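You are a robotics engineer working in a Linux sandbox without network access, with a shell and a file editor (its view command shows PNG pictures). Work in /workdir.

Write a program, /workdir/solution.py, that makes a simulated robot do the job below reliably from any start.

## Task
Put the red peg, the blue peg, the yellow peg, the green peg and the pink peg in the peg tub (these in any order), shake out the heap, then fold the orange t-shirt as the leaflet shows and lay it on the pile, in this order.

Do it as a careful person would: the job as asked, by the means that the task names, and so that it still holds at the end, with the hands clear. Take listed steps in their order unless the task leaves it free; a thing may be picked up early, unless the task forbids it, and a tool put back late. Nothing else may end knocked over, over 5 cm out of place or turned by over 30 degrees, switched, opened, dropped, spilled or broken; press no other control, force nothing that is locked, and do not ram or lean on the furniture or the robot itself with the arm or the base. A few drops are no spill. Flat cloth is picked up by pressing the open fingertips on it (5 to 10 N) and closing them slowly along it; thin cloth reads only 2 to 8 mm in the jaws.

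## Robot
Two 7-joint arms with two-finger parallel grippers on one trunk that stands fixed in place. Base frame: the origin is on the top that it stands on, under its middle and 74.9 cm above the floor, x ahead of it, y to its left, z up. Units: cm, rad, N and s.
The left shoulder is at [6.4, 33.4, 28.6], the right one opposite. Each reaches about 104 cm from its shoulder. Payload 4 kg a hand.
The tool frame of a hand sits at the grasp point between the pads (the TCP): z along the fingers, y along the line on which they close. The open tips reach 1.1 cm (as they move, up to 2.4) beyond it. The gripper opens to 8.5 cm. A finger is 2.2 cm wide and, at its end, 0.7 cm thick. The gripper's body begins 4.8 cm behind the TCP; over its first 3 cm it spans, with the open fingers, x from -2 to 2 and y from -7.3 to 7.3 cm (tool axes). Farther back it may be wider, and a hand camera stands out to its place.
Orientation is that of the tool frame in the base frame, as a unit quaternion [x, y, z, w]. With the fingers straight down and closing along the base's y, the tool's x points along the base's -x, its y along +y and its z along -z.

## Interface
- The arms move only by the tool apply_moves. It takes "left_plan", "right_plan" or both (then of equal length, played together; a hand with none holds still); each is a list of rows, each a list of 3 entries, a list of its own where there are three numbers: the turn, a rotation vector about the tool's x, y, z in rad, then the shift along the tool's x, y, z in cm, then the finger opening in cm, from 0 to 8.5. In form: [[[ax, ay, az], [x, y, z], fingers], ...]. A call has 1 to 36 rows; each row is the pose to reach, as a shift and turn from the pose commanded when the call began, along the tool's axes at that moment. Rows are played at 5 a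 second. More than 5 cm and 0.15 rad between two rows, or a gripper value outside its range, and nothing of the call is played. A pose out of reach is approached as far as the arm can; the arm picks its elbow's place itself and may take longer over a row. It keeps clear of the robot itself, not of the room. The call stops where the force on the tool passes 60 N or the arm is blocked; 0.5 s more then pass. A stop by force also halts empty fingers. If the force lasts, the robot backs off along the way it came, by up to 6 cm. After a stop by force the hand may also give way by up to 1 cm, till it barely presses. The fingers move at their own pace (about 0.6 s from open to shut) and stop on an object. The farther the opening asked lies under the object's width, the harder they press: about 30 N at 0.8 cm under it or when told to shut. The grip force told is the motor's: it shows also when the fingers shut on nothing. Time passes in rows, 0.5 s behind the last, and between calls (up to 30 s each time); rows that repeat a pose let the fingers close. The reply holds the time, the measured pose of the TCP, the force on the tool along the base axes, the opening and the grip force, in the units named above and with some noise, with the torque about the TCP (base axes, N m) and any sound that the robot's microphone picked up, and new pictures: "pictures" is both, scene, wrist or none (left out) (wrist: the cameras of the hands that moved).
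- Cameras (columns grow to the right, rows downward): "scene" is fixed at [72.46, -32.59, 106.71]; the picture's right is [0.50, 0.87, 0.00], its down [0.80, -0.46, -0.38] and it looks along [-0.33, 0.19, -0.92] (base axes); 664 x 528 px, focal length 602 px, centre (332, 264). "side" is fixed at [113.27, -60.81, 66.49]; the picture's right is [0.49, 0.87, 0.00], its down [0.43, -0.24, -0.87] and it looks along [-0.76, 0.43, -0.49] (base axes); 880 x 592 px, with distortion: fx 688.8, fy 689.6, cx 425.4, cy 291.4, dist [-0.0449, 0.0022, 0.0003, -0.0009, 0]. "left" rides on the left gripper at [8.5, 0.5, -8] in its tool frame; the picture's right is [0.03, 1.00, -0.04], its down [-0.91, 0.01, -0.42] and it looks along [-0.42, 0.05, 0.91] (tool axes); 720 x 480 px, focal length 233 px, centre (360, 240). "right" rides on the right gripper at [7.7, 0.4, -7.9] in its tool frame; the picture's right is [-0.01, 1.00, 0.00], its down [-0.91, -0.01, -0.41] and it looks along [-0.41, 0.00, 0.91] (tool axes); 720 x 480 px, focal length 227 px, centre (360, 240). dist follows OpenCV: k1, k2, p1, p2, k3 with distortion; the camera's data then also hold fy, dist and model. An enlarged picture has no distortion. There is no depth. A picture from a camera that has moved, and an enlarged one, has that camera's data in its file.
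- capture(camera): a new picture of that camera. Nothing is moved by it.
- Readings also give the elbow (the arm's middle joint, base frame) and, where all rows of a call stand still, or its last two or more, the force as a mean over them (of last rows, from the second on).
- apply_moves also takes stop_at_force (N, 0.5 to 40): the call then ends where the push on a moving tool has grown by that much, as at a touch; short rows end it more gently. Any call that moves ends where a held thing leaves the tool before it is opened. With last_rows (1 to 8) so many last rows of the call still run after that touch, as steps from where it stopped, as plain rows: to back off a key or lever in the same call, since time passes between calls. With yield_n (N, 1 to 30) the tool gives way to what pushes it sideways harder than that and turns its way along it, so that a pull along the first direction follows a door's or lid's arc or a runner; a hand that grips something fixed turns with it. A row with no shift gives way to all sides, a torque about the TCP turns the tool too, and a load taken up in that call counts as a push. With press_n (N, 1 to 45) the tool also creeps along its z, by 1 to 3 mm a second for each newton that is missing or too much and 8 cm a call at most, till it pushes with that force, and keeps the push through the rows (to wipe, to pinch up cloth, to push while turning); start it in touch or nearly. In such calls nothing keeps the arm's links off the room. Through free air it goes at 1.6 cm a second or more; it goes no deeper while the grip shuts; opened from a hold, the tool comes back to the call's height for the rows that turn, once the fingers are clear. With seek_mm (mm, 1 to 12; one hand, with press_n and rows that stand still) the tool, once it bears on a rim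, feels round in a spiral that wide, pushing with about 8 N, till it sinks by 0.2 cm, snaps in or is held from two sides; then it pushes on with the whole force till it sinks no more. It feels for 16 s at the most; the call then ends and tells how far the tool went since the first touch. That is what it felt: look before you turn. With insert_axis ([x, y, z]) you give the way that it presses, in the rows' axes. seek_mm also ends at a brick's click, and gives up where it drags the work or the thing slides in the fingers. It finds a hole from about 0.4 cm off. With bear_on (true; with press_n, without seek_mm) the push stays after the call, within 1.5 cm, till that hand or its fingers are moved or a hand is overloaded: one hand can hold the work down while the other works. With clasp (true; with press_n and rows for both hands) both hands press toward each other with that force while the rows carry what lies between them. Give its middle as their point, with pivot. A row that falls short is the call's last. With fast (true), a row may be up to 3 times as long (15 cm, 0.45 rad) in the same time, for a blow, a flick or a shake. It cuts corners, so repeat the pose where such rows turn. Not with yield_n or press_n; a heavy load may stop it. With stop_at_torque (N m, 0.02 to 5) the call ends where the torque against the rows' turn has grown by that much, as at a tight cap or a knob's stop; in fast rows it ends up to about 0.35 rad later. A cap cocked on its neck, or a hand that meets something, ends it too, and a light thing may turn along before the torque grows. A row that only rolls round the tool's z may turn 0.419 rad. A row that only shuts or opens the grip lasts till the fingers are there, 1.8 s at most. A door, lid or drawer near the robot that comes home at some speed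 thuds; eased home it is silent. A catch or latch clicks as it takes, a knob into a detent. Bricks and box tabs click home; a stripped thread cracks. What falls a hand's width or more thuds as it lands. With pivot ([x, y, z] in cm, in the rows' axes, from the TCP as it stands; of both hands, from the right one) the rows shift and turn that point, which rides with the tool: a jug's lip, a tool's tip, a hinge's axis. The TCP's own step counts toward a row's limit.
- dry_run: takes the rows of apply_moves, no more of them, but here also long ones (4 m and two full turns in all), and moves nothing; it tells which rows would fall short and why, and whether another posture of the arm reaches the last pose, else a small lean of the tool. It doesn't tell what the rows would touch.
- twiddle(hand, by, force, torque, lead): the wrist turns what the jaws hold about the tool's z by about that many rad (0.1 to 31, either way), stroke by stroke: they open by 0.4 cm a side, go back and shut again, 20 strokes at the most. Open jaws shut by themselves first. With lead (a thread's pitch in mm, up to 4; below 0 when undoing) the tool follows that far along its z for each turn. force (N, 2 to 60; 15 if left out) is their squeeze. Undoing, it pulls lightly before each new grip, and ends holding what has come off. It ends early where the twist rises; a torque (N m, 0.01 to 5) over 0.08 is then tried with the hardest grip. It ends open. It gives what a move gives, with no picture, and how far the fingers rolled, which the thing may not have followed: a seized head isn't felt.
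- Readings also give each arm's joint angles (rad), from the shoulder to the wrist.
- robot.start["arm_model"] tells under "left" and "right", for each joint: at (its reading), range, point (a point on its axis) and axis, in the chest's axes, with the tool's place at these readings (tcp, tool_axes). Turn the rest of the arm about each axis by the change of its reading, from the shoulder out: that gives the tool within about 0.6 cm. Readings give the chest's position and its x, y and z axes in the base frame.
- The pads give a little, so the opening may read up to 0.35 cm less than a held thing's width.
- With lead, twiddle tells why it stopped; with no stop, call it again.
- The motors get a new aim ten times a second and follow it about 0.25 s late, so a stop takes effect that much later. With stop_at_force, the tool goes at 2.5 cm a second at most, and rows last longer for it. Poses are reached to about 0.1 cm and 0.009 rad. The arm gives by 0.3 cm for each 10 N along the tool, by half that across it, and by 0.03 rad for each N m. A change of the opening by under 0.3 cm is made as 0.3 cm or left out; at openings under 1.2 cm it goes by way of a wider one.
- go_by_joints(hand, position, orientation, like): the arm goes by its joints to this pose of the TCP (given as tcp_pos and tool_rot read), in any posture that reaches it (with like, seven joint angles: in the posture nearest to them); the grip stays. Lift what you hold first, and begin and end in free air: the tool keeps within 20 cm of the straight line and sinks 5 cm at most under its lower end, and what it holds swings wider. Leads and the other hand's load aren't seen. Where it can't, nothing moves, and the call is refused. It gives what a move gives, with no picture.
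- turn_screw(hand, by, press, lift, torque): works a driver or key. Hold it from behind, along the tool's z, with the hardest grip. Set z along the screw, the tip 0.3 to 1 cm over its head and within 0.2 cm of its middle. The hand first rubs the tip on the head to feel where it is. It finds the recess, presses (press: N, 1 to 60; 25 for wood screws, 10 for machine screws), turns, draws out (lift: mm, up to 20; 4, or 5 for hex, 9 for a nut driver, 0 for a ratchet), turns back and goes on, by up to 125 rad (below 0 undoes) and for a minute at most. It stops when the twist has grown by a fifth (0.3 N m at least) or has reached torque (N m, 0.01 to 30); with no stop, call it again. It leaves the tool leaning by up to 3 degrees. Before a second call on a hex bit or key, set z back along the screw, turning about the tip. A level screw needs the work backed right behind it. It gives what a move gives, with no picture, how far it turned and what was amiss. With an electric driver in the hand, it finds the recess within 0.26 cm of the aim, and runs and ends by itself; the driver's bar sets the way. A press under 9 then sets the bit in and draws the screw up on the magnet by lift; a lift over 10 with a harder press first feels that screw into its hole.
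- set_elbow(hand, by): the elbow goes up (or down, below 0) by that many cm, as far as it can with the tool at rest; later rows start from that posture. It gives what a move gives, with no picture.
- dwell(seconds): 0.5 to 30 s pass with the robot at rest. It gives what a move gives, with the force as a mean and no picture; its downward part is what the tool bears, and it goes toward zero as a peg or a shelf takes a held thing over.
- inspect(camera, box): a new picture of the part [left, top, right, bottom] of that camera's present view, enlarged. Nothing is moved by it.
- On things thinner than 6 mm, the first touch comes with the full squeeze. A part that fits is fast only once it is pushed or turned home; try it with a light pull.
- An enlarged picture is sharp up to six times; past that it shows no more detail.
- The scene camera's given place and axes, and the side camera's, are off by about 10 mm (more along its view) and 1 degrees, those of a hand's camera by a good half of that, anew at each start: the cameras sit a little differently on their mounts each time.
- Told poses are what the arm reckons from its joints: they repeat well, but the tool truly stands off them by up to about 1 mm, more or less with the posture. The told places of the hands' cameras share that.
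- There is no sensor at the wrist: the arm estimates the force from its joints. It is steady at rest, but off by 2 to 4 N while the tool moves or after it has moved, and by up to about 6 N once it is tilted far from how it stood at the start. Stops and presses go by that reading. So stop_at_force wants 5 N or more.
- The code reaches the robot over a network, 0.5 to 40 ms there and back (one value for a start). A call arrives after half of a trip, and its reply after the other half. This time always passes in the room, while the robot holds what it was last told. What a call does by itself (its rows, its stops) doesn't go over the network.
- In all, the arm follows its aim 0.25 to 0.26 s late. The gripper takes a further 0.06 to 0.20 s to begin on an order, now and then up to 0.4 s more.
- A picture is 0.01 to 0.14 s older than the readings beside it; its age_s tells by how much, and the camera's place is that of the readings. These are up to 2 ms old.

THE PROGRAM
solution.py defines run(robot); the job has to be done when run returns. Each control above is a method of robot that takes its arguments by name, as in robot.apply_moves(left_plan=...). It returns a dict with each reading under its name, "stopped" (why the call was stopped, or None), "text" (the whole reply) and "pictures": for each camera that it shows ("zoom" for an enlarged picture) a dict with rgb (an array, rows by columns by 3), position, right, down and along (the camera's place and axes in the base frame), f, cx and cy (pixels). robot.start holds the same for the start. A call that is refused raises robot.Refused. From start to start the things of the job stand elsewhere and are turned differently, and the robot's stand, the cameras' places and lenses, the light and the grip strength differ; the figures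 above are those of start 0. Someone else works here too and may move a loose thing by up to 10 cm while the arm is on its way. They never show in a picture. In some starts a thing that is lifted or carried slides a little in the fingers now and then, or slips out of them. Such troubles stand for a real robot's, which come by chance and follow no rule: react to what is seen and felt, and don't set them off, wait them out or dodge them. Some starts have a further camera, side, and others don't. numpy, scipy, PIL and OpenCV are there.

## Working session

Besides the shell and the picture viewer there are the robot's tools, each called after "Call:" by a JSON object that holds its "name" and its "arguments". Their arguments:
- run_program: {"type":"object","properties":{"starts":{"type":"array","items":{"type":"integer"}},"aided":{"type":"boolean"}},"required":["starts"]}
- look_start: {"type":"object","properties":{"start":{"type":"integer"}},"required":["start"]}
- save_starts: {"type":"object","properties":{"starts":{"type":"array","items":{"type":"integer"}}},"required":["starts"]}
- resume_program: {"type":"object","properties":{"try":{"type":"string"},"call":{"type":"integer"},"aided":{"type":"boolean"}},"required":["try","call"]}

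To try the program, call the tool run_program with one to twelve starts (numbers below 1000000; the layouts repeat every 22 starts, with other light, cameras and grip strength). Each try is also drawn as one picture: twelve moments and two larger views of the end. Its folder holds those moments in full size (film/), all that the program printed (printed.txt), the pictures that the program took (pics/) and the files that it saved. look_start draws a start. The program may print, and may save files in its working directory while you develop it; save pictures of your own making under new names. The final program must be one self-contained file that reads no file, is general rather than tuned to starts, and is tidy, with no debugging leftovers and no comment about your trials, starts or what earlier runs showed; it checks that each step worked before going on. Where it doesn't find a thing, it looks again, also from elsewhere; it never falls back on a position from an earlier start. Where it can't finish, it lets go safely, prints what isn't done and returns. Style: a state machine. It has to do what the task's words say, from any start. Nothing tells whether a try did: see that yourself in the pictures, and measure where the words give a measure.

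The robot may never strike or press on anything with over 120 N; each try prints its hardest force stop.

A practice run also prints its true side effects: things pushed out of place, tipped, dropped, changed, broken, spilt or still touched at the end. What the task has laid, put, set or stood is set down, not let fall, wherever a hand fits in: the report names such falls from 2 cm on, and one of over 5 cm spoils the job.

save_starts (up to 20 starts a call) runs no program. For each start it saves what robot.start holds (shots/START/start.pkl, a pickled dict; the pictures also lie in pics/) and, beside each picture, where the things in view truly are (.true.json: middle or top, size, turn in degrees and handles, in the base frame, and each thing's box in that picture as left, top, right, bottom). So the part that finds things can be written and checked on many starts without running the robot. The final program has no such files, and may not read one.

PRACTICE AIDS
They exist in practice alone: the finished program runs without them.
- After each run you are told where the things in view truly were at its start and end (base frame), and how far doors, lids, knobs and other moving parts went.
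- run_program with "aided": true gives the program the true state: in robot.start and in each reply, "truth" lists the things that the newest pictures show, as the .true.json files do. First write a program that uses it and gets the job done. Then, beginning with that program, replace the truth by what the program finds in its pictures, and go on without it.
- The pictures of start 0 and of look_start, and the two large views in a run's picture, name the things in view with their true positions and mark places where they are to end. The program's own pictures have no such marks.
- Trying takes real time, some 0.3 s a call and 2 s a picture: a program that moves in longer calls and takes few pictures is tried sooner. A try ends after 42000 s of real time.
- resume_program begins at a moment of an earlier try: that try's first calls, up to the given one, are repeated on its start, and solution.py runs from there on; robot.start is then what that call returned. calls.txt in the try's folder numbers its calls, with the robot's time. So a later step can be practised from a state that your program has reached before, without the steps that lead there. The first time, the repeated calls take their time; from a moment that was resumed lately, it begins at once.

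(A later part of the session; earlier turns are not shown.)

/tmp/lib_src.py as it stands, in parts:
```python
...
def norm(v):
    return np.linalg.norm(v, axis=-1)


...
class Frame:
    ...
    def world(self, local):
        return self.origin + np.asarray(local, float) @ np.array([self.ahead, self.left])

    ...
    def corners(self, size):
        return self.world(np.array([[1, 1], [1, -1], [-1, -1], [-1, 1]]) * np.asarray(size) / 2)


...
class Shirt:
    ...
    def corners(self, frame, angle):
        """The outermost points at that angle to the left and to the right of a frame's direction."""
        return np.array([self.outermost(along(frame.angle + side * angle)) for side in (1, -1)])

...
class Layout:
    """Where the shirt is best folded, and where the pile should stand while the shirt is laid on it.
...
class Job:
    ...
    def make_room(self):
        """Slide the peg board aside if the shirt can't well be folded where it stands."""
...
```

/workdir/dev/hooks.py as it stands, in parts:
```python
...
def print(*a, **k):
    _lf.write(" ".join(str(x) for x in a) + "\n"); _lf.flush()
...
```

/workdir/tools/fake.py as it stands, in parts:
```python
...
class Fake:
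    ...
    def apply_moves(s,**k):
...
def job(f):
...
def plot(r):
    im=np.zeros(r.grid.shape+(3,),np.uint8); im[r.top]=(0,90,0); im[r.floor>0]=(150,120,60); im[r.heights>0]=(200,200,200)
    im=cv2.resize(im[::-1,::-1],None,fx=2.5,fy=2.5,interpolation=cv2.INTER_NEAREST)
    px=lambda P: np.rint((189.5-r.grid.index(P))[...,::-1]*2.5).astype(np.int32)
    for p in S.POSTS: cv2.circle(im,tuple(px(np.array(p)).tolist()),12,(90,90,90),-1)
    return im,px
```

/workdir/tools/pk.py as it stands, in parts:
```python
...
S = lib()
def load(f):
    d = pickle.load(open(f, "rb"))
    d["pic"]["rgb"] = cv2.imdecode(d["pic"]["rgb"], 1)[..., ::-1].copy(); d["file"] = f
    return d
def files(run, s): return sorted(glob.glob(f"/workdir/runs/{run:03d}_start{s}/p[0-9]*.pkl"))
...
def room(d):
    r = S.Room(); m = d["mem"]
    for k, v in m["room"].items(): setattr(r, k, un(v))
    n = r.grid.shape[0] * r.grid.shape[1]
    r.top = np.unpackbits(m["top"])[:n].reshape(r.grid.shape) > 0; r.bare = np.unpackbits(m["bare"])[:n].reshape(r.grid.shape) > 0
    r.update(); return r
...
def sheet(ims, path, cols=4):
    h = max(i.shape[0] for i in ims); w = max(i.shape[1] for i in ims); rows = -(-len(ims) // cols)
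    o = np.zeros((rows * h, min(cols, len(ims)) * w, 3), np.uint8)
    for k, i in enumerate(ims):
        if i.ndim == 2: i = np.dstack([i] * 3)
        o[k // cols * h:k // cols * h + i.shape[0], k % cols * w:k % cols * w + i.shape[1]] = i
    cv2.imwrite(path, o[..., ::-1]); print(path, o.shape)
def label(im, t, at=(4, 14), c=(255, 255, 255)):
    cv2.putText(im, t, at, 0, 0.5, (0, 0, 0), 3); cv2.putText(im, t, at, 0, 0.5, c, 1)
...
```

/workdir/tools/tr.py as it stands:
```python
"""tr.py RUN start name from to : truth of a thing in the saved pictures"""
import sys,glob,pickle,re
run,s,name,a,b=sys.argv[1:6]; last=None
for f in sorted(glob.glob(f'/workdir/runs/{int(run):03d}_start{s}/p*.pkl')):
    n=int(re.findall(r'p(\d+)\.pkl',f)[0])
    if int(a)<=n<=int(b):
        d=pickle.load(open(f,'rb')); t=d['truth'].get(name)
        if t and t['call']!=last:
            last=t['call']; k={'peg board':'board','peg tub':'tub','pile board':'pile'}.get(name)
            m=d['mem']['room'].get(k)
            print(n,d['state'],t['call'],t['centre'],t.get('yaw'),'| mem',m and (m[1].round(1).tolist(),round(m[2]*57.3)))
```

```bash
cd /workdir && ls dev tools; cat dev/hang.py | head -40; cat tools/fake.py | head -80; cat tools/dry.py
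```

```text
dev:
aid1.py
base0.py
cap.py
cap2.py
e1.py
e10.py
e11.py
e12.py
e13.py
e14.py
e15.py
e16.py
e17.py
e18.py
e2.py
e3.py
e4.py
e5.py
e6.py
e7.py
e8.py
e8b.py
e9.py
hang.py
hooks.py
rooms
src
style.py
upto_pegs.py

tools:
cam.py
carry.py
cl.sh
colours.py
dbg.py
dry.py
ed.py
fake.py
gaps.py
last.py
lb.py
leaf.py
lg.py
mkrooms.py
montage.py
moved.py
names.py
outl.py
ov.py
pegcheck.py
percheck.py
pick.py
pilecheck.py
piles.py
pk.py
raw.py
rep.sh
seq.py
skew.py
st.sh
state.py
styles.py
surv.py
survp.py
tr.py
truth.py


# ======== pictures of the hanging packet
_lay = Cloth.lay
def _hang(self, ways, opening, pace=STEADY):
    if _S.get("state") == "lay_on_pile":
        rb = self.arms.robot; mid = self.line()[0]; P = self.room.pile
        for cam, pic in rb.start["pictures"].items():
            if cam in HANDS: rep = rb.capture(camera=cam)
            else:
                s = np.array([pic["right"], pic["down"], pic["along"]]) @ (mid - [0, 0, 11] - pic["position"]); c = s[:2] / s[2] * pic["f"] + [pic["cx"], pic["cy"]]; r = 19 / s[2] * pic["f"]
                h, w = np.shape(pic["rgb"])[:2]
                try: rep = rb.inspect(camera=cam, box=[int(v) for v in np.clip([*(c - r), *(c + r)], 0, [w, h, w, h])])
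                except rb.Refused: continue
            _S["n"] += 1
            cv2.imwrite(f"hang{_S['n']:03d}_{cam}.jpg", np.asarray(next(iter(rep["pictures"].values()))["rgb"], np.uint8)[..., ::-1])
            tr = rep.get("truth", []); tr = tr["things"] if isinstance(tr, dict) else tr
            for x in tr: _S["truth"][x["name"]] = dict(x, call=_S["n"])
        t = _S["truth"].get("orange t-shirt")
        loc = lambda p: _r([*(P.local(np.array(p[:2])) - P.local(mid[:2])), p[2] - mid[2]])
        if t: print("   HANG neck", loc(t["neck"]), "hem", *map(loc, t["own_corners"][:2]), "cuffs", *map(loc, t["own_corners"][2:]), "L", loc(self.arms.tip("left")))
    return _lay(self, ways, opening, pace)
Cloth.lay = _hang
"""a robot that reaches every pose at once, and a shirt made of a polygon: to try the planning alone"""
import sys,time,math; sys.path.insert(0,'/workdir/tools')
from pk import *
from scipy.spatial.transform import Rotation as R
class Fake:
    class Refused(Exception): pass
    def __init__(s):
        s.start=pickle.load(open('/workdir/shots/0/start.pkl','rb')); s.n=dict(s.start); s.t=0; s.rows=0
    def rep(s):
        for h in S.HANDS:
            tcp=np.array(s.n[h+'_tcp_pos']); ax=R.from_quat(s.n[h+'_tool_rot']).as_matrix()
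            s.n[h+'_elbow']=S.raised_elbow(h,tcp-31*ax[:,2])[1]; s.n[h+'_joint angles']=[-S.SIDE[h]*S.azimuth(h,tcp)]
        s.n['stopped']=None; s.n['text']=''; return dict(s.n)
    def apply_moves(s,**k):
        for h in S.HANDS:
            if h+'_plan' in k:
                P=k[h+'_plan']; m=3 if k.get('fast') else 1
                sh=np.array([[0,0,0]]+[r[1] for r in P]); ro=R.from_rotvec([[0,0,0]]+[r[0] for r in P])
                assert S.norm(np.diff(sh,axis=0)).max()<=5*m and (ro[:-1].inv()*ro[1:]).magnitude().max()<=0.15*m
                a,t,g=P[-1]; r=R.from_quat(s.n[h+'_tool_rot'])
                s.n[h+'_tcp_pos']=np.array(s.n[h+'_tcp_pos'])+r.apply(t); s.n[h+'_tool_rot']=(r*R.from_rotvec(a)).as_quat(); s.n[h+'_opening']=max(g,0.7); n=len(P)
        s.t+=0.2*n+0.5; return s.rep()
    def go_by_joints(s,hand,position,orientation,like):
        s.n[hand+'_tcp_pos']=position; s.n[hand+'_tool_rot']=orientation; return s.rep()
    def set_elbow(s,**k): return s.rep()
    dwell=set_elbow
def poly_shirt(P):
    sh=S.Shirt.__new__(S.Shirt); g=sh.grid=S.Grid(S.Frame(P.mean(0),0.0),(72,72),0.25)
    sh.mask=cv2.fillPoly(np.zeros(g.shape,np.uint8),[np.rint(g.index(P)[:,::-1]).astype(np.int32)],1)>0
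    sh.points=g.xy[sh.mask]; sh.face_up=False; sh.found=True; sh.centre=sh.points.mean(0); sh.area=g.area(sh.mask)
    sh.outline=g.place(cv2.findContours(sh.mask.astype(np.uint8),cv2.RETR_EXTERNAL,cv2.CHAIN_APPROX_NONE)[0][0][:,0,::-1]); return sh
def rooms():
    out={}
    for f in sorted(glob.glob('/workdir/runs/0*_start*/log.txt'))[::-1]:
        r,s=int(f.split('/')[-2][:3]),int(f.split('start')[1][:-8])
        if r>=28 and s%22 not in out and len(files(r,s))>9: out[s%22]=files(r,s)[9]
    for f in glob.glob('/workdir/dev/rooms/*.pkl'): out.setdefault(int(f.split('/')[-1][:-4]),f)
    return dict(sorted(out.items()))
def job(f):
    rb=Fake(); j=S.Job(rb); j.room.__dict__.update(room(load(f)).__dict__)
    for h in S.HANDS: j.arms.grip[h]=4.0; j.arms.unwind(h,[*S.REST[h],S.azimuth(h,S.REST[h]),0,0])
    j.worst=[]; fo=j.arms.follow
    def follow(p,w,**k): j.worst.append(w); return fo(p,w,**k)
    j.arms.follow=follow
    for t in (j.pile,j.board): t.feel=lambda *a,fe=t.feel: fe(*a) or True
    j.see_board=lambda: j.arms.travel({},16)
    return j,rb
def plot(r):
    im=np.zeros(r.grid.shape+(3,),np.uint8); im[r.top]=(0,90,0); im[r.floor>0]=(150,120,60); im[r.heights>0]=(200,200,200)
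    im=cv2.resize(im[::-1,::-1],None,fx=2.5,fy=2.5,interpolation=cv2.INTER_NEAREST)
    px=lambda P: np.rint((189.5-r.grid.index(P))[...,::-1]*2.5).astype(np.int32)
    for p in S.POSTS: cv2.circle(im,tuple(px(np.array(p)).tolist()),12,(90,90,90),-1)
    return im,px
"""plan the cloth work on all known layouts with the fake robot"""
from fake import *
import traceback
ims=[]; want=list(map(int,sys.argv[1:]))
for s,f in rooms().items():
  if want and s not in want: continue
  im=None
  for side,col in ((1,(255,140,0)),(-1,(0,200,255))):
    j,rb=job(f); t=time.time(); j.worst=[0]
    while j.make_room()==j.make_room: pass
    cost,fr=j.layout.benches[side]
    if im is None: im,px=plot(j.room)
    out=f"{s} board {(j.room.board.origin-(j.board.home or j.room.board).origin).round()} {max(j.worst):.0f} side {side:2d} bench {cost:.1f} {fr.origin.round()} {math.degrees(fr.angle):.0f}"
    cv2.polylines(im,[px(fr.world(S.OUTLINE))],True,col,1)
    def see(h=0): return j.shirt
    j.see_shirt=see; j.see_pile=lambda: (j.arms.travel({},16),j.room.pile)[1]
    R_=lambda a,b,w: fr.world([(a,w),(b,w),(b,-w),(a,-w)])
    j.frame=fr; j.visits["fold"]=0
    for st,P in (('lay_by_hem',fr.world(S.OUTLINE)),('lay_by_shoulders',fr.world(S.OUTLINE)),('fold_sides',fr.world(S.OUTLINE)),('fold_hem',R_(0,42,9)),('check_packet',R_(20,42,9)),('fetch_pile',None),('lay_on_pile',None),('return_pile',None)):
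        if P is not None: j.shirt=poly_shirt(P)
        j.worst=[0]
        try: getattr(j,st)(); j.arms.travel({},14)
        except S.Trouble as e: out+=' !'+str(e)[:12]
        if st!='check_packet': out+=f" {st.split('_')[-1][:4]} {max(j.worst):.0f}"
        if st=='fetch_pile':
            p=j.room.pile; out+=f" {p.origin.round()} {math.degrees(p.angle):.0f}"
            cv2.polylines(im,[px(p.corners(S.PILE_BOARD)),px(p.world([(0,0),(13,0)]))],True,col,1)
    print(out,f"sim {rb.t:.0f} cpu {time.time()-t:.0f}",flush=True)
  im=im[60:380,80:390].copy(); label(im,str(s)); ims.append(im)
sheet(ims,'/workdir/view/a.png',5)
```

```bash
cd /workdir && cp solution.py bak/sol_tmp.py && cat > solution.py <<'E'
import numpy as np
from scipy.spatial.transform import Rotation as R
def run(robot):
    now=robot.start
    ax={h:R.from_quat(now[h+"_tool_rot"]).as_matrix() for h in ("left","right")}
    def show(tag,rep):
        l,r=(np.array(rep[h+"_tcp_pos"]) for h in ax)
        tr=rep.get("truth",[]); tr=tr["things"] if isinstance(tr,dict) else tr
        b=[(x["centre"],x.get("yaw")) for x in tr if x["name"]=="peg board"]
        extra=[x for x in rep["text"].split("\n") if not x.startswith(("t:","left_","right_","chest","left joints","right joints","taken","truth","stops so far"))]
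        print(tag,"t",rep["t"],"L",l,"R",r,"d %.2f"%np.linalg.norm(l-r),rep["left_wrist_force"],rep["right_wrist_force"],b,str(extra)[:100])
    def mv(tag,d,n,opening=0,hold=0,**k):
        rows={h+"_plan":[[[0,0,0],((np.array(d,float)+[0,opening*(1 if h=="left" else -1),0])*min(1,(i+1)/n)@ax[h]).tolist(),0.0] for i in range(n+hold)] for h in ax}
        rep=robot.apply_moves(pictures="scene",**rows,**k); show(tag,rep); return rep
    show("start",now)
    c=dict(clasp=True,press_n=12)
    mv("clasp",[0,0,0],6,**c); show("dwell",robot.dwell(seconds=0.5))
    mv("clasp",[0,0,0],6,**c)
    mv("-y10",[0,-10,0],5,**c)
    mv("+y10",[0,10,0],5,**c)
    mv("-y10 slow",[0,-10,0],10,**c)
    mv("+y10 slow",[0,10,0],10,**c)
    mv("-x6",[-6,0,0],3,**c)
    mv("+x6",[6,0,0],3,**c)
    mv("diag open",[-6,9,0],6,1.0,**c)
    mv("clasp",[0,0,0],6,**c)
    mv("diag back",[6,-9,0],6,0,**c)
    c=dict(clasp=True,press_n=20)
    mv("clasp20",[0,0,0],6,**c)
    mv("diag",[-6,9,0],6,0,**c)
    mv("diag back",[6,-9,0],6,0,**c)
    mv("diag open",[-6,9,0],6,1.0,**c)
    mv("diag shut",[6,-9,0],6,-0.6,**c)
E
```

```text
(no output)
```

Call:
{"name": "resume_program", "arguments": {"try": "032_start24", "call": 95, "aided": true}}

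```text
start 24: the program ran to its end; ended at 193 s after 17 calls; force stops 0; side effects: wa peg board is still touched; picture: runs/033_start24/film.png
truly, at the start (base frame, cm): red peg middle [21.2, -16.1, 1.2], turned 96.0 degrees; peg tub inside top [26.3, -4.5, 1.0], turned 2.0 degrees; blue peg middle [26.6, -15.7, 1.2], turned 90.0 degrees; yellow peg middle [12.3, -22.4, 0.3], turned -63.0 degrees; green peg middle [23.3, -25.8, 1.2], turned 86.0 degrees; pink peg middle [29.2, -30.4, 1.2], turned -139.0 degrees; orange t-shirt middle [53.8, 4.0, 2.9], its own corners (two of the hem, then the upper outer ends) [[56.1, -3.6, -0.2], [53.6, 3.3, -0.2], [62.3, 11.1, -0.2], [47.6, -3.1, -0.2]], the middle of its top edge [54.1, 12.7, 0.2], 21% lying open; peg tub middle [26.3, -4.5, 2.4], turned 2.0 degrees; folding leaflet middle [42.3, 27.5, 13.0], turned 6.0 degrees; peg board middle [26.5, -14.5, 0.2], turned 2.0 degrees
truly, at the end (base frame, cm): red peg middle [24.4, -4.2, 1.6], turned 90.0 degrees; peg tub inside top [28.1, -4.2, 1.0], turned -3.0 degrees; blue peg middle [31.5, -4.3, 1.6], turned 88.0 degrees; yellow peg middle [29.6, -4.5, 1.6], turned -92.0 degrees; green peg middle [28.0, -4.3, 1.6], turned 87.0 degrees; pink peg middle [25.9, -4.0, 1.8], turned -94.0 degrees; orange t-shirt middle [53.8, 4.0, 2.9], its own corners (two of the hem, then the upper outer ends) [[56.1, -3.6, -0.2], [53.6, 3.3, -0.2], [62.3, 11.1, -0.2], [47.6, -3.1, -0.2]], the middle of its top edge [54.1, 12.7, 0.2], 21% lying open; peg tub middle [28.1, -4.2, 2.4], turned -3.0 degrees; peg board middle [27.6, -14.1, 0.2], turned -3.0 degrees; folding leaflet middle [42.3, 27.5, 13.0], turned 6.0 degrees
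start t 164.0 L [31.35  3.39  2.37] R [ 32.34 -32.35   2.44] d 35.75 [1.1, 0.3, 1.6] [1.1, -1.5, 1.7] [([26.5, -14.5, 0.2], 2.0)] []
clasp t 165.7 L [31.44  2.51  2.4 ] R [ 32.29 -31.35   2.52] d 33.87 [-0.1, 11.7, 3.6] [0.4, -11.8, 2.2] [([26.5, -14.6, 0.2], 1.0)] []
dwell t 166.7 L [31.43  2.51  2.4 ] R [ 32.29 -31.35   2.52] d 33.87 [-0.1, 11.6, 3.6] [0.4, -11.8, 2.3] [([26.5, -14.6, 0.2], 1.0)] []
clasp t 168.5 L [31.43  2.52  2.4 ] R [ 32.29 -31.35   2.52] d 33.88 [-0.3, 11.8, 3.6] [0.2, -11.3, 2.2] [([26.5, -14.6, 0.2], 1.0)] []
-y10 t 170.0 L [31.41 -7.26  2.38] R [ 32.39 -41.68   2.5 ] d 34.43 [0.7, 2.8, 0.9] [-0.7, 0.5, -0.7] [([26.2, -24.3, 0.2], 0.0)] []
+y10 t 171.6 L [31.41  2.76  2.4 ] R [ 32.33 -31.67   2.51] d 34.44 [0.6, -1.1, 0.9] [0.7, -2.7, 0.6] [([25.5, -15.0, 0.2], 2.0)] []
-y10 slow t 174.1 L [31.44 -7.41  2.36] R [ 32.35 -41.26   2.49] d 33.86 [-0.4, 9.3, 1.4] [-0.3, -5.0, -0.2] [([25.4, -24.6, 0.2], 2.0)] []
+y10 slow t 176.6 L [31.42  2.44  2.44] R [ 32.35 -31.49   2.5 ] d 33.94 [-0.4, -2.6, 0.5] [1.1, -4.0, 0.5] [([25.3, -14.8, 0.2], 2.0)] []
-x6 t 177.8 L [25.47  2.64  2.35] R [ 26.25 -31.21   2.49] d 33.86 [3.2, 12.6, 3.6] [1.7, -13.3, 1.0] [([19.4, -14.5, 0.2], 1.0)] []
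+x6 t 178.9 L [31.27  2.61  2.33] R [ 32.2  -31.25   2.48] d 33.87 [-4.4, 10.1, 1.4] [-2.6, -10.7, 1.1] [([25.2, -14.6, 0.2], 2.0)] []
diag open t 180.7 L [25.37 12.61  2.42] R [ 26.3  -23.6    2.54] d 36.22 [0.1, -0.9, -1.3] [0.5, -2.5, 0.8] [([21.3, -6.7, 0.2], 0.0)] []
clasp t 182.4 L [25.33 11.49  2.38] R [ 26.23 -22.37   2.58] d 33.87 [1.2, 9.5, 3.4] [2.1, -11.0, 1.6] [([21.1, -5.6, 0.2], 1.0)] []
diag back t 184.2 L [31.43  2.54  2.39] R [ 32.34 -31.48   2.49] d 34.03 [1.2, 3.8, 1.8] [0.8, -0.3, -0.3] [([26.5, -14.4, 0.2], -2.0)] []
clasp20 t 185.9 L [31.35  2.59  2.37] R [ 32.22 -31.27   2.5 ] d 33.87 [-0.7, 19.1, 5.3] [2.5, -21.0, 0.3] [([26.4, -14.2, 0.2], -2.0)] []
diag t 187.7 L [25.39 11.44  2.37] R [ 26.28 -22.55   2.55] d 34.00 [1.4, 0.5, 0.4] [1.8, -4.2, 0.7] [([20.4, -5.5, 0.2], -2.0)] []
diag back t 189.4 L [31.34  2.67  2.34] R [ 32.27 -31.23   2.55] d 33.91 [-0.8, 12.9, 3.2] [-1.4, -7.9, 0.9] [([26.4, -14.2, 0.2], -2.0)] []
diag open t 191.1 L [25.41 11.53  2.4 ] R [ 26.21 -22.49   2.56] d 34.03 [0.1, 0.4, 1.1] [1.1, -3.8, 0.8] [([21.6, -5.4, 0.2], -3.0)] []
diag shut t 192.9 L [31.36  2.73  2.42] R [ 32.16 -31.2    2.55] d 33.94 [-0.8, 15.0, 5.0] [0.1, -10.7, 0.4] [([27.6, -14.1, 0.2], -3.0)] []
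```

View /workdir/runs/032_start42/film.png

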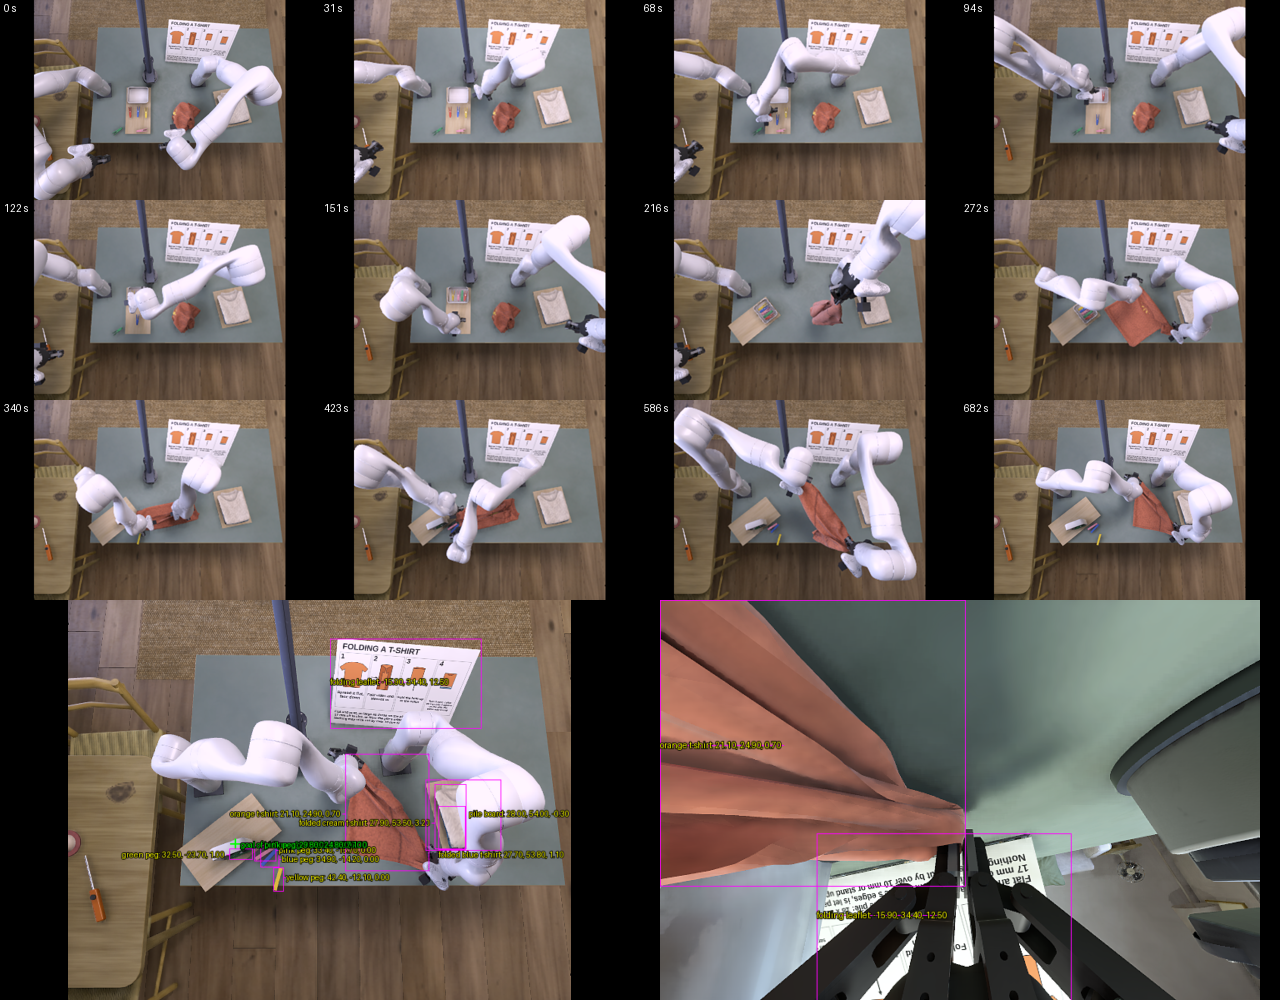

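```bash
cd /workdir && cp bak/sol_tmp.py solution.py; sed -n '/== fold_sides/,/== recover/p' runs/032_start42/log.txt | tail -12 | cut -c1-200; python3 tools/tr.py 32 42 "peg tub" 100 230; cat tools/pk.py | head -60
```

```text
   c184 [1595s] t=341.6 apply_m2 L[26.4,21.3,0.6] h-82 l[-2,14] o3.52 F[-1,2,1] sw2 R[31.1,-9.3,0.4] h98 l[0,-0] o3.52 F[1,0,1] sw1
   c185 [1611s] t=342.7 apply_m2 L[26.5,21.2,7.5] h-82 l[-2,14] o3.52 F[-0,2,1] sw1 R[31.1,-9.3,7.6] h98 l[-0,-0] o3.52 F[1,-1,-1] sw0
== fold_hem t=342.7 c185
   c186 [1614s] t=345.9 apply_m12 L[42,44,36] h-60 l[0,0] o3.52 F[-1,1,1] sw2 R[25.7,8.1,33.7] h15 l[7,10] o4.0 F[1,-1,-0] sw1
   c187 [1615s] t=345.9 capture
   c188 [1615s] t=345.9 inspect # open 0.45 top 3.0 own [[29.0, -13.0], [34.0, -11.0], [33.0, 21.0], [25.0, 19.0]] neck [25.0, 29.0, -1.0]
   M c188 fold_hem length=43.1 width=16.1 out=1.14 off=-0.431 w3=15.3 w20=16.2 w35=15.7 at [31.0, -11.0] 98 open 0.45
   c189 [1626s] t=351.1 apply_m18 L[35.7,-11,4.3] h5 l[-19,-1] o3.85 F[-2,1,2] sw6 R[23.8,-12.1,10] h184 l[1,-1] o3.75 F[-3,-2,21] sw15
   c190 [1630s] t=352.6 set_elb R[23.9,-12,10] h184 l[1,-1] o3.75 F[-2,-0,19] sw8
   c191 [1632s] t=353.8 apply_m4 L[35.8,-10.9,3.1] h5 l[-19,-1] o3.85 F[-0,1,1] sw6 R[24,-11.9,9.8] h184 l[2,-2] o4.0 F[1,-0,0] sw8 !! stopped in row 3 (right hand): the force on the tool passed its l
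fold_hem: a move was stopped: stopped in row 3 (right hand): the force on the tool passed its limit at 87 N (the readings are from after the stop); the commanded pose is now the measured one
== recover t=353.8 c191
103 choose_peg 103 [12.8, -9.6, 1.9] 83.0 | mem ([13.0, -9.6], 262)
112 see_board 112 [22.6, -18.9, 1.9] 33.0 | mem ([23.1, -20.6], 214)
127 trail 125 [22.6, -18.9, 1.9] 33.0 | mem ([22.8, -19.0], 214)
138 trail 136 [22.6, -18.9, 1.9] 33.0 | mem ([22.8, -19.0], 214)
153 judge 150 [22.6, -18.9, 1.9] 33.0 | mem ([22.8, -19.0], 214)
167 judge 167 [22.6, -18.9, 1.9] 33.0 | mem ([22.8, -19.0], 214)
168 judge 168 [22.6, -18.9, 1.9] 33.0 | mem ([22.8, -19.0], 214)
177 fold_sides 177 [27.4, -18.3, 7.1] 21.0 | mem ([22.8, -19.0], 214)
178 fold_sides 178 [27.4, -18.3, 7.1] 21.0 | mem ([22.8, -19.0], 214)
187 fold_hem 187 [27.4, -18.3, 7.1] 21.0 | mem ([22.8, -19.0], 214)
188 fold_hem 188 [27.4, -18.3, 7.1] 21.0 | mem ([22.8, -19.0], 214)
196 fold_hem 196 [30.7, -23.7, 7.1] 18.0 | mem ([22.8, -19.0], 214)
197 fold_hem 197 [30.7, -23.7, 7.1] 18.0 | mem ([22.8, -19.0], 214)
211 fold_hem 211 [30.7, -23.8, 7.1] 17.0 | mem ([22.8, -19.0], 214)
212 fold_hem 212 [30.7, -23.8, 7.1] 17.0 | mem ([22.8, -19.0], 214)
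225 fold_hem 225 [30.7, -23.8, 7.1] 17.0 | mem ([22.8, -19.0], 214)
226 fold_hem 226 [30.7, -23.8, 7.1] 17.0 | mem ([22.8, -19.0], 214)
"""helpers to load saved pictures of runs"""
import sys, glob, pickle, types, os
import numpy as np, cv2
def lib():
    src = "".join(open(f).read() for f in sorted(glob.glob("/workdir/dev/src/*.py")))
    open("/tmp/lib_src.py", "w").write(src)
    m = types.ModuleType("sol"); sys.modules["sol"] = m
    exec(compile(src, "/tmp/lib_src.py", "exec"), m.__dict__)
    return m
S = lib()
def load(f):
    d = pickle.load(open(f, "rb"))
    d["pic"]["rgb"] = cv2.imdecode(d["pic"]["rgb"], 1)[..., ::-1].copy(); d["file"] = f
    return d
def files(run, s): return sorted(glob.glob(f"/workdir/runs/{run:03d}_start{s}/p[0-9]*.pkl"))
def un(v): return S.Frame(v[1], v[2]) if isinstance(v, tuple) and len(v) == 3 and isinstance(v[0], str) and v[0] == "F" else v
def room(d):
    r = S.Room(); m = d["mem"]
    for k, v in m["room"].items(): setattr(r, k, un(v))
    n = r.grid.shape[0] * r.grid.shape[1]
    r.top = np.unpackbits(m["top"])[:n].reshape(r.grid.shape) > 0; r.bare = np.unpackbits(m["bare"])[:n].reshape(r.grid.shape) > 0
    r.update(); return r
def view(d): return S.View(d["pic"], d["hand"], d["mem"]["tint"][d["hand"]]).corrected(d["mem"]["error"])
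def ortho(d, centre, size, cell, z, v=None):
    """top view: +x up, +y left"""
    v = v or view(d); g = S.Grid(S.Frame(np.array(centre[:2], float), np.pi), size, cell)
    im = cv2.remap(v.rgb, v.pixels(S.xyz(g.xy, z)), None, cv2.INTER_AREA if False else cv2.INTER_LINEAR)
    px = lambda p: tuple(int(round(c)) for c in g.index(np.array(p[:2], float))[::-1])
    return im, px
def sheet(ims, path, cols=4):
    h = max(i.shape[0] for i in ims); w = max(i.shape[1] for i in ims); rows = -(-len(ims) // cols)
    o = np.zeros((rows * h, min(cols, len(ims)) * w, 3), np.uint8)
    for k, i in enumerate(ims):
        if i.ndim == 2: i = np.dstack([i] * 3)
        o[k // cols * h:k // cols * h + i.shape[0], k % cols * w:k % cols * w + i.shape[1]] = i
    cv2.imwrite(path, o[..., ::-1]); print(path, o.shape)
def label(im, t, at=(4, 14), c=(255, 255, 255)):
    cv2.putText(im, t, at, 0, 0.5, (0, 0, 0), 3); cv2.putText(im, t, at, 0, 0.5, c, 1)
def marks(im, px, d):
    t = d["truth"].get("orange t-shirt")
    if t:
        for k, c in enumerate(t["own_corners"]): cv2.circle(im, px(c), 4, (0, 0, 255) if k < 2 else (0, 160, 0), 1); label(im, "HhCc"[k], px(c))
        cv2.circle(im, px(t["neck"]), 4, (0, 0, 0), 1); label(im, "N", px(t["neck"]))
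def shirt(d):
    v = view(d); r = room(d)
    c = (v.position + v.axes[2] * (r.table - v.position[2]) / v.axes[2][2])[:2]
    t = d["truth"].get("orange t-shirt"); c = np.mean(d["mem"]["job"]["laid"], 0)
    return S.Shirt(v, r, S.Grid(S.Frame(np.array(c[:2], float), 0.0), (76, 76), 0.125))
def zooms(run, s): return [d for d in map(load, files(run, s)) if d["zoom"]]
```

```bash
cd /workdir && cat > tools/mr.py <<'E'
"""make_room with the fake robot on the rooms of a run: mr.py RUN starts"""
from fake import *
ims=[]
for a in sys.argv[1:]:
    run,s=map(int,a.split(':'))
    f=[f for f in files(run,s) if pickle.load(open(f,'rb'))['state']=='choose_peg'][-1]
    j,rb=job(f); t=time.time(); j.worst=[0]; before=S.Layout(j.room,j.pile).cost; b0=j.room.board
    while j.make_room()==j.make_room: pass
    im,px=plot(j.room); cv2.polylines(im,[px(b0.corners(S.PEG_BOARD))],True,(150,120,60),1); cv2.circle(im,tuple(px(j.room.heap).tolist()),25,(255,60,0),1)
    for side,col in ((1,(255,140,0)),(-1,(0,200,255))): cv2.polylines(im,[px(j.layout.benches[side][1].world(S.OUTLINE))],True,col,1)
    print(a,f"L{s%22} before {before:.1f} moved {(j.room.board.origin-b0.origin).round()} {math.degrees(j.room.board.angle-b0.angle):.0f} worst {max(j.worst):.0f}",{k:(round(c,1),fr.origin.tolist(),round(math.degrees(fr.angle))) for k,(c,fr) in j.layout.benches.items()},f"cpu {time.time()-t:.0f}",flush=True)
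    im=im[60:400,60:390].copy(); label(im,a); ims.append(im)
sheet(ims,'/workdir/view/a.png',5)
E
cd tools && python3 mr.py 32:23 32:36 32:39 32:41 32:42 32:24 32:28 32:29 32:34 32:40
```

```text
32:23 L1 before 49.6 moved [  9. -27.] 0 worst 0 {1: (18.6, [20.5, 21.5], 280), -1: (18.6, [30.5, 17.5], 260)} cpu 5
32:36 L14 before 37.5 moved [  9. -18.] 15 worst 0 {1: (15.9, [32.5, 19.5], 260), -1: (14.9, [32.5, 19.5], 260)} cpu 6
32:39 L17 before 25.6 moved [  6. -21.] 15 worst 1 {1: (6.6, [20.5, -22.5], 70), -1: (7.3, [36.5, -16.5], 110)} cpu 6
32:41 L19 before 22.0 moved [  3. -21.] 15 worst 0 {1: (8.9, [18.5, -22.5], 70), -1: (9.0, [36.5, -16.5], 110)} cpu 6
32:42 L20 before 40.0 moved [  6. -18.] -45 worst 1 {1: (30.2, [6.5, 5.5], 30), -1: (25.2, [30.5, -10.5], 100)} cpu 6
32:24 L2 before 15.3 moved [-6.  9.] 0 worst 1 {1: (9.5, [44.5, 11.5], 280), -1: (8.4, [56.5, 11.5], 250)} cpu 6
32:28 L6 before 14.7 moved [-3. 42.] -30 worst 0 {1: (5.2, [30.5, 3.5], 290), -1: (3.4, [48.5, 5.5], 230)} cpu 6
32:29 L7 before 13.5 moved [ 0. 42.] -0 worst 0 {1: (4.5, [36.5, 1.5], 280), -1: (5.2, [64.5, -8.5], 200)} cpu 6
32:34 L12 before 12.6 moved [-9. 21.] -0 worst 0 {1: (6.3, [40.5, 3.5], 290), -1: (5.4, [70.5, -10.5], 180)} cpu 6
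32:40 L18 before 10.7 moved [0. 0.] 0 worst 0 {1: (10.7, [46.5, 7.5], 280), -1: (13.4, [50.5, 7.5], 270)} cpu 1
/workdir/view/a.png (680, 1650, 3)
```

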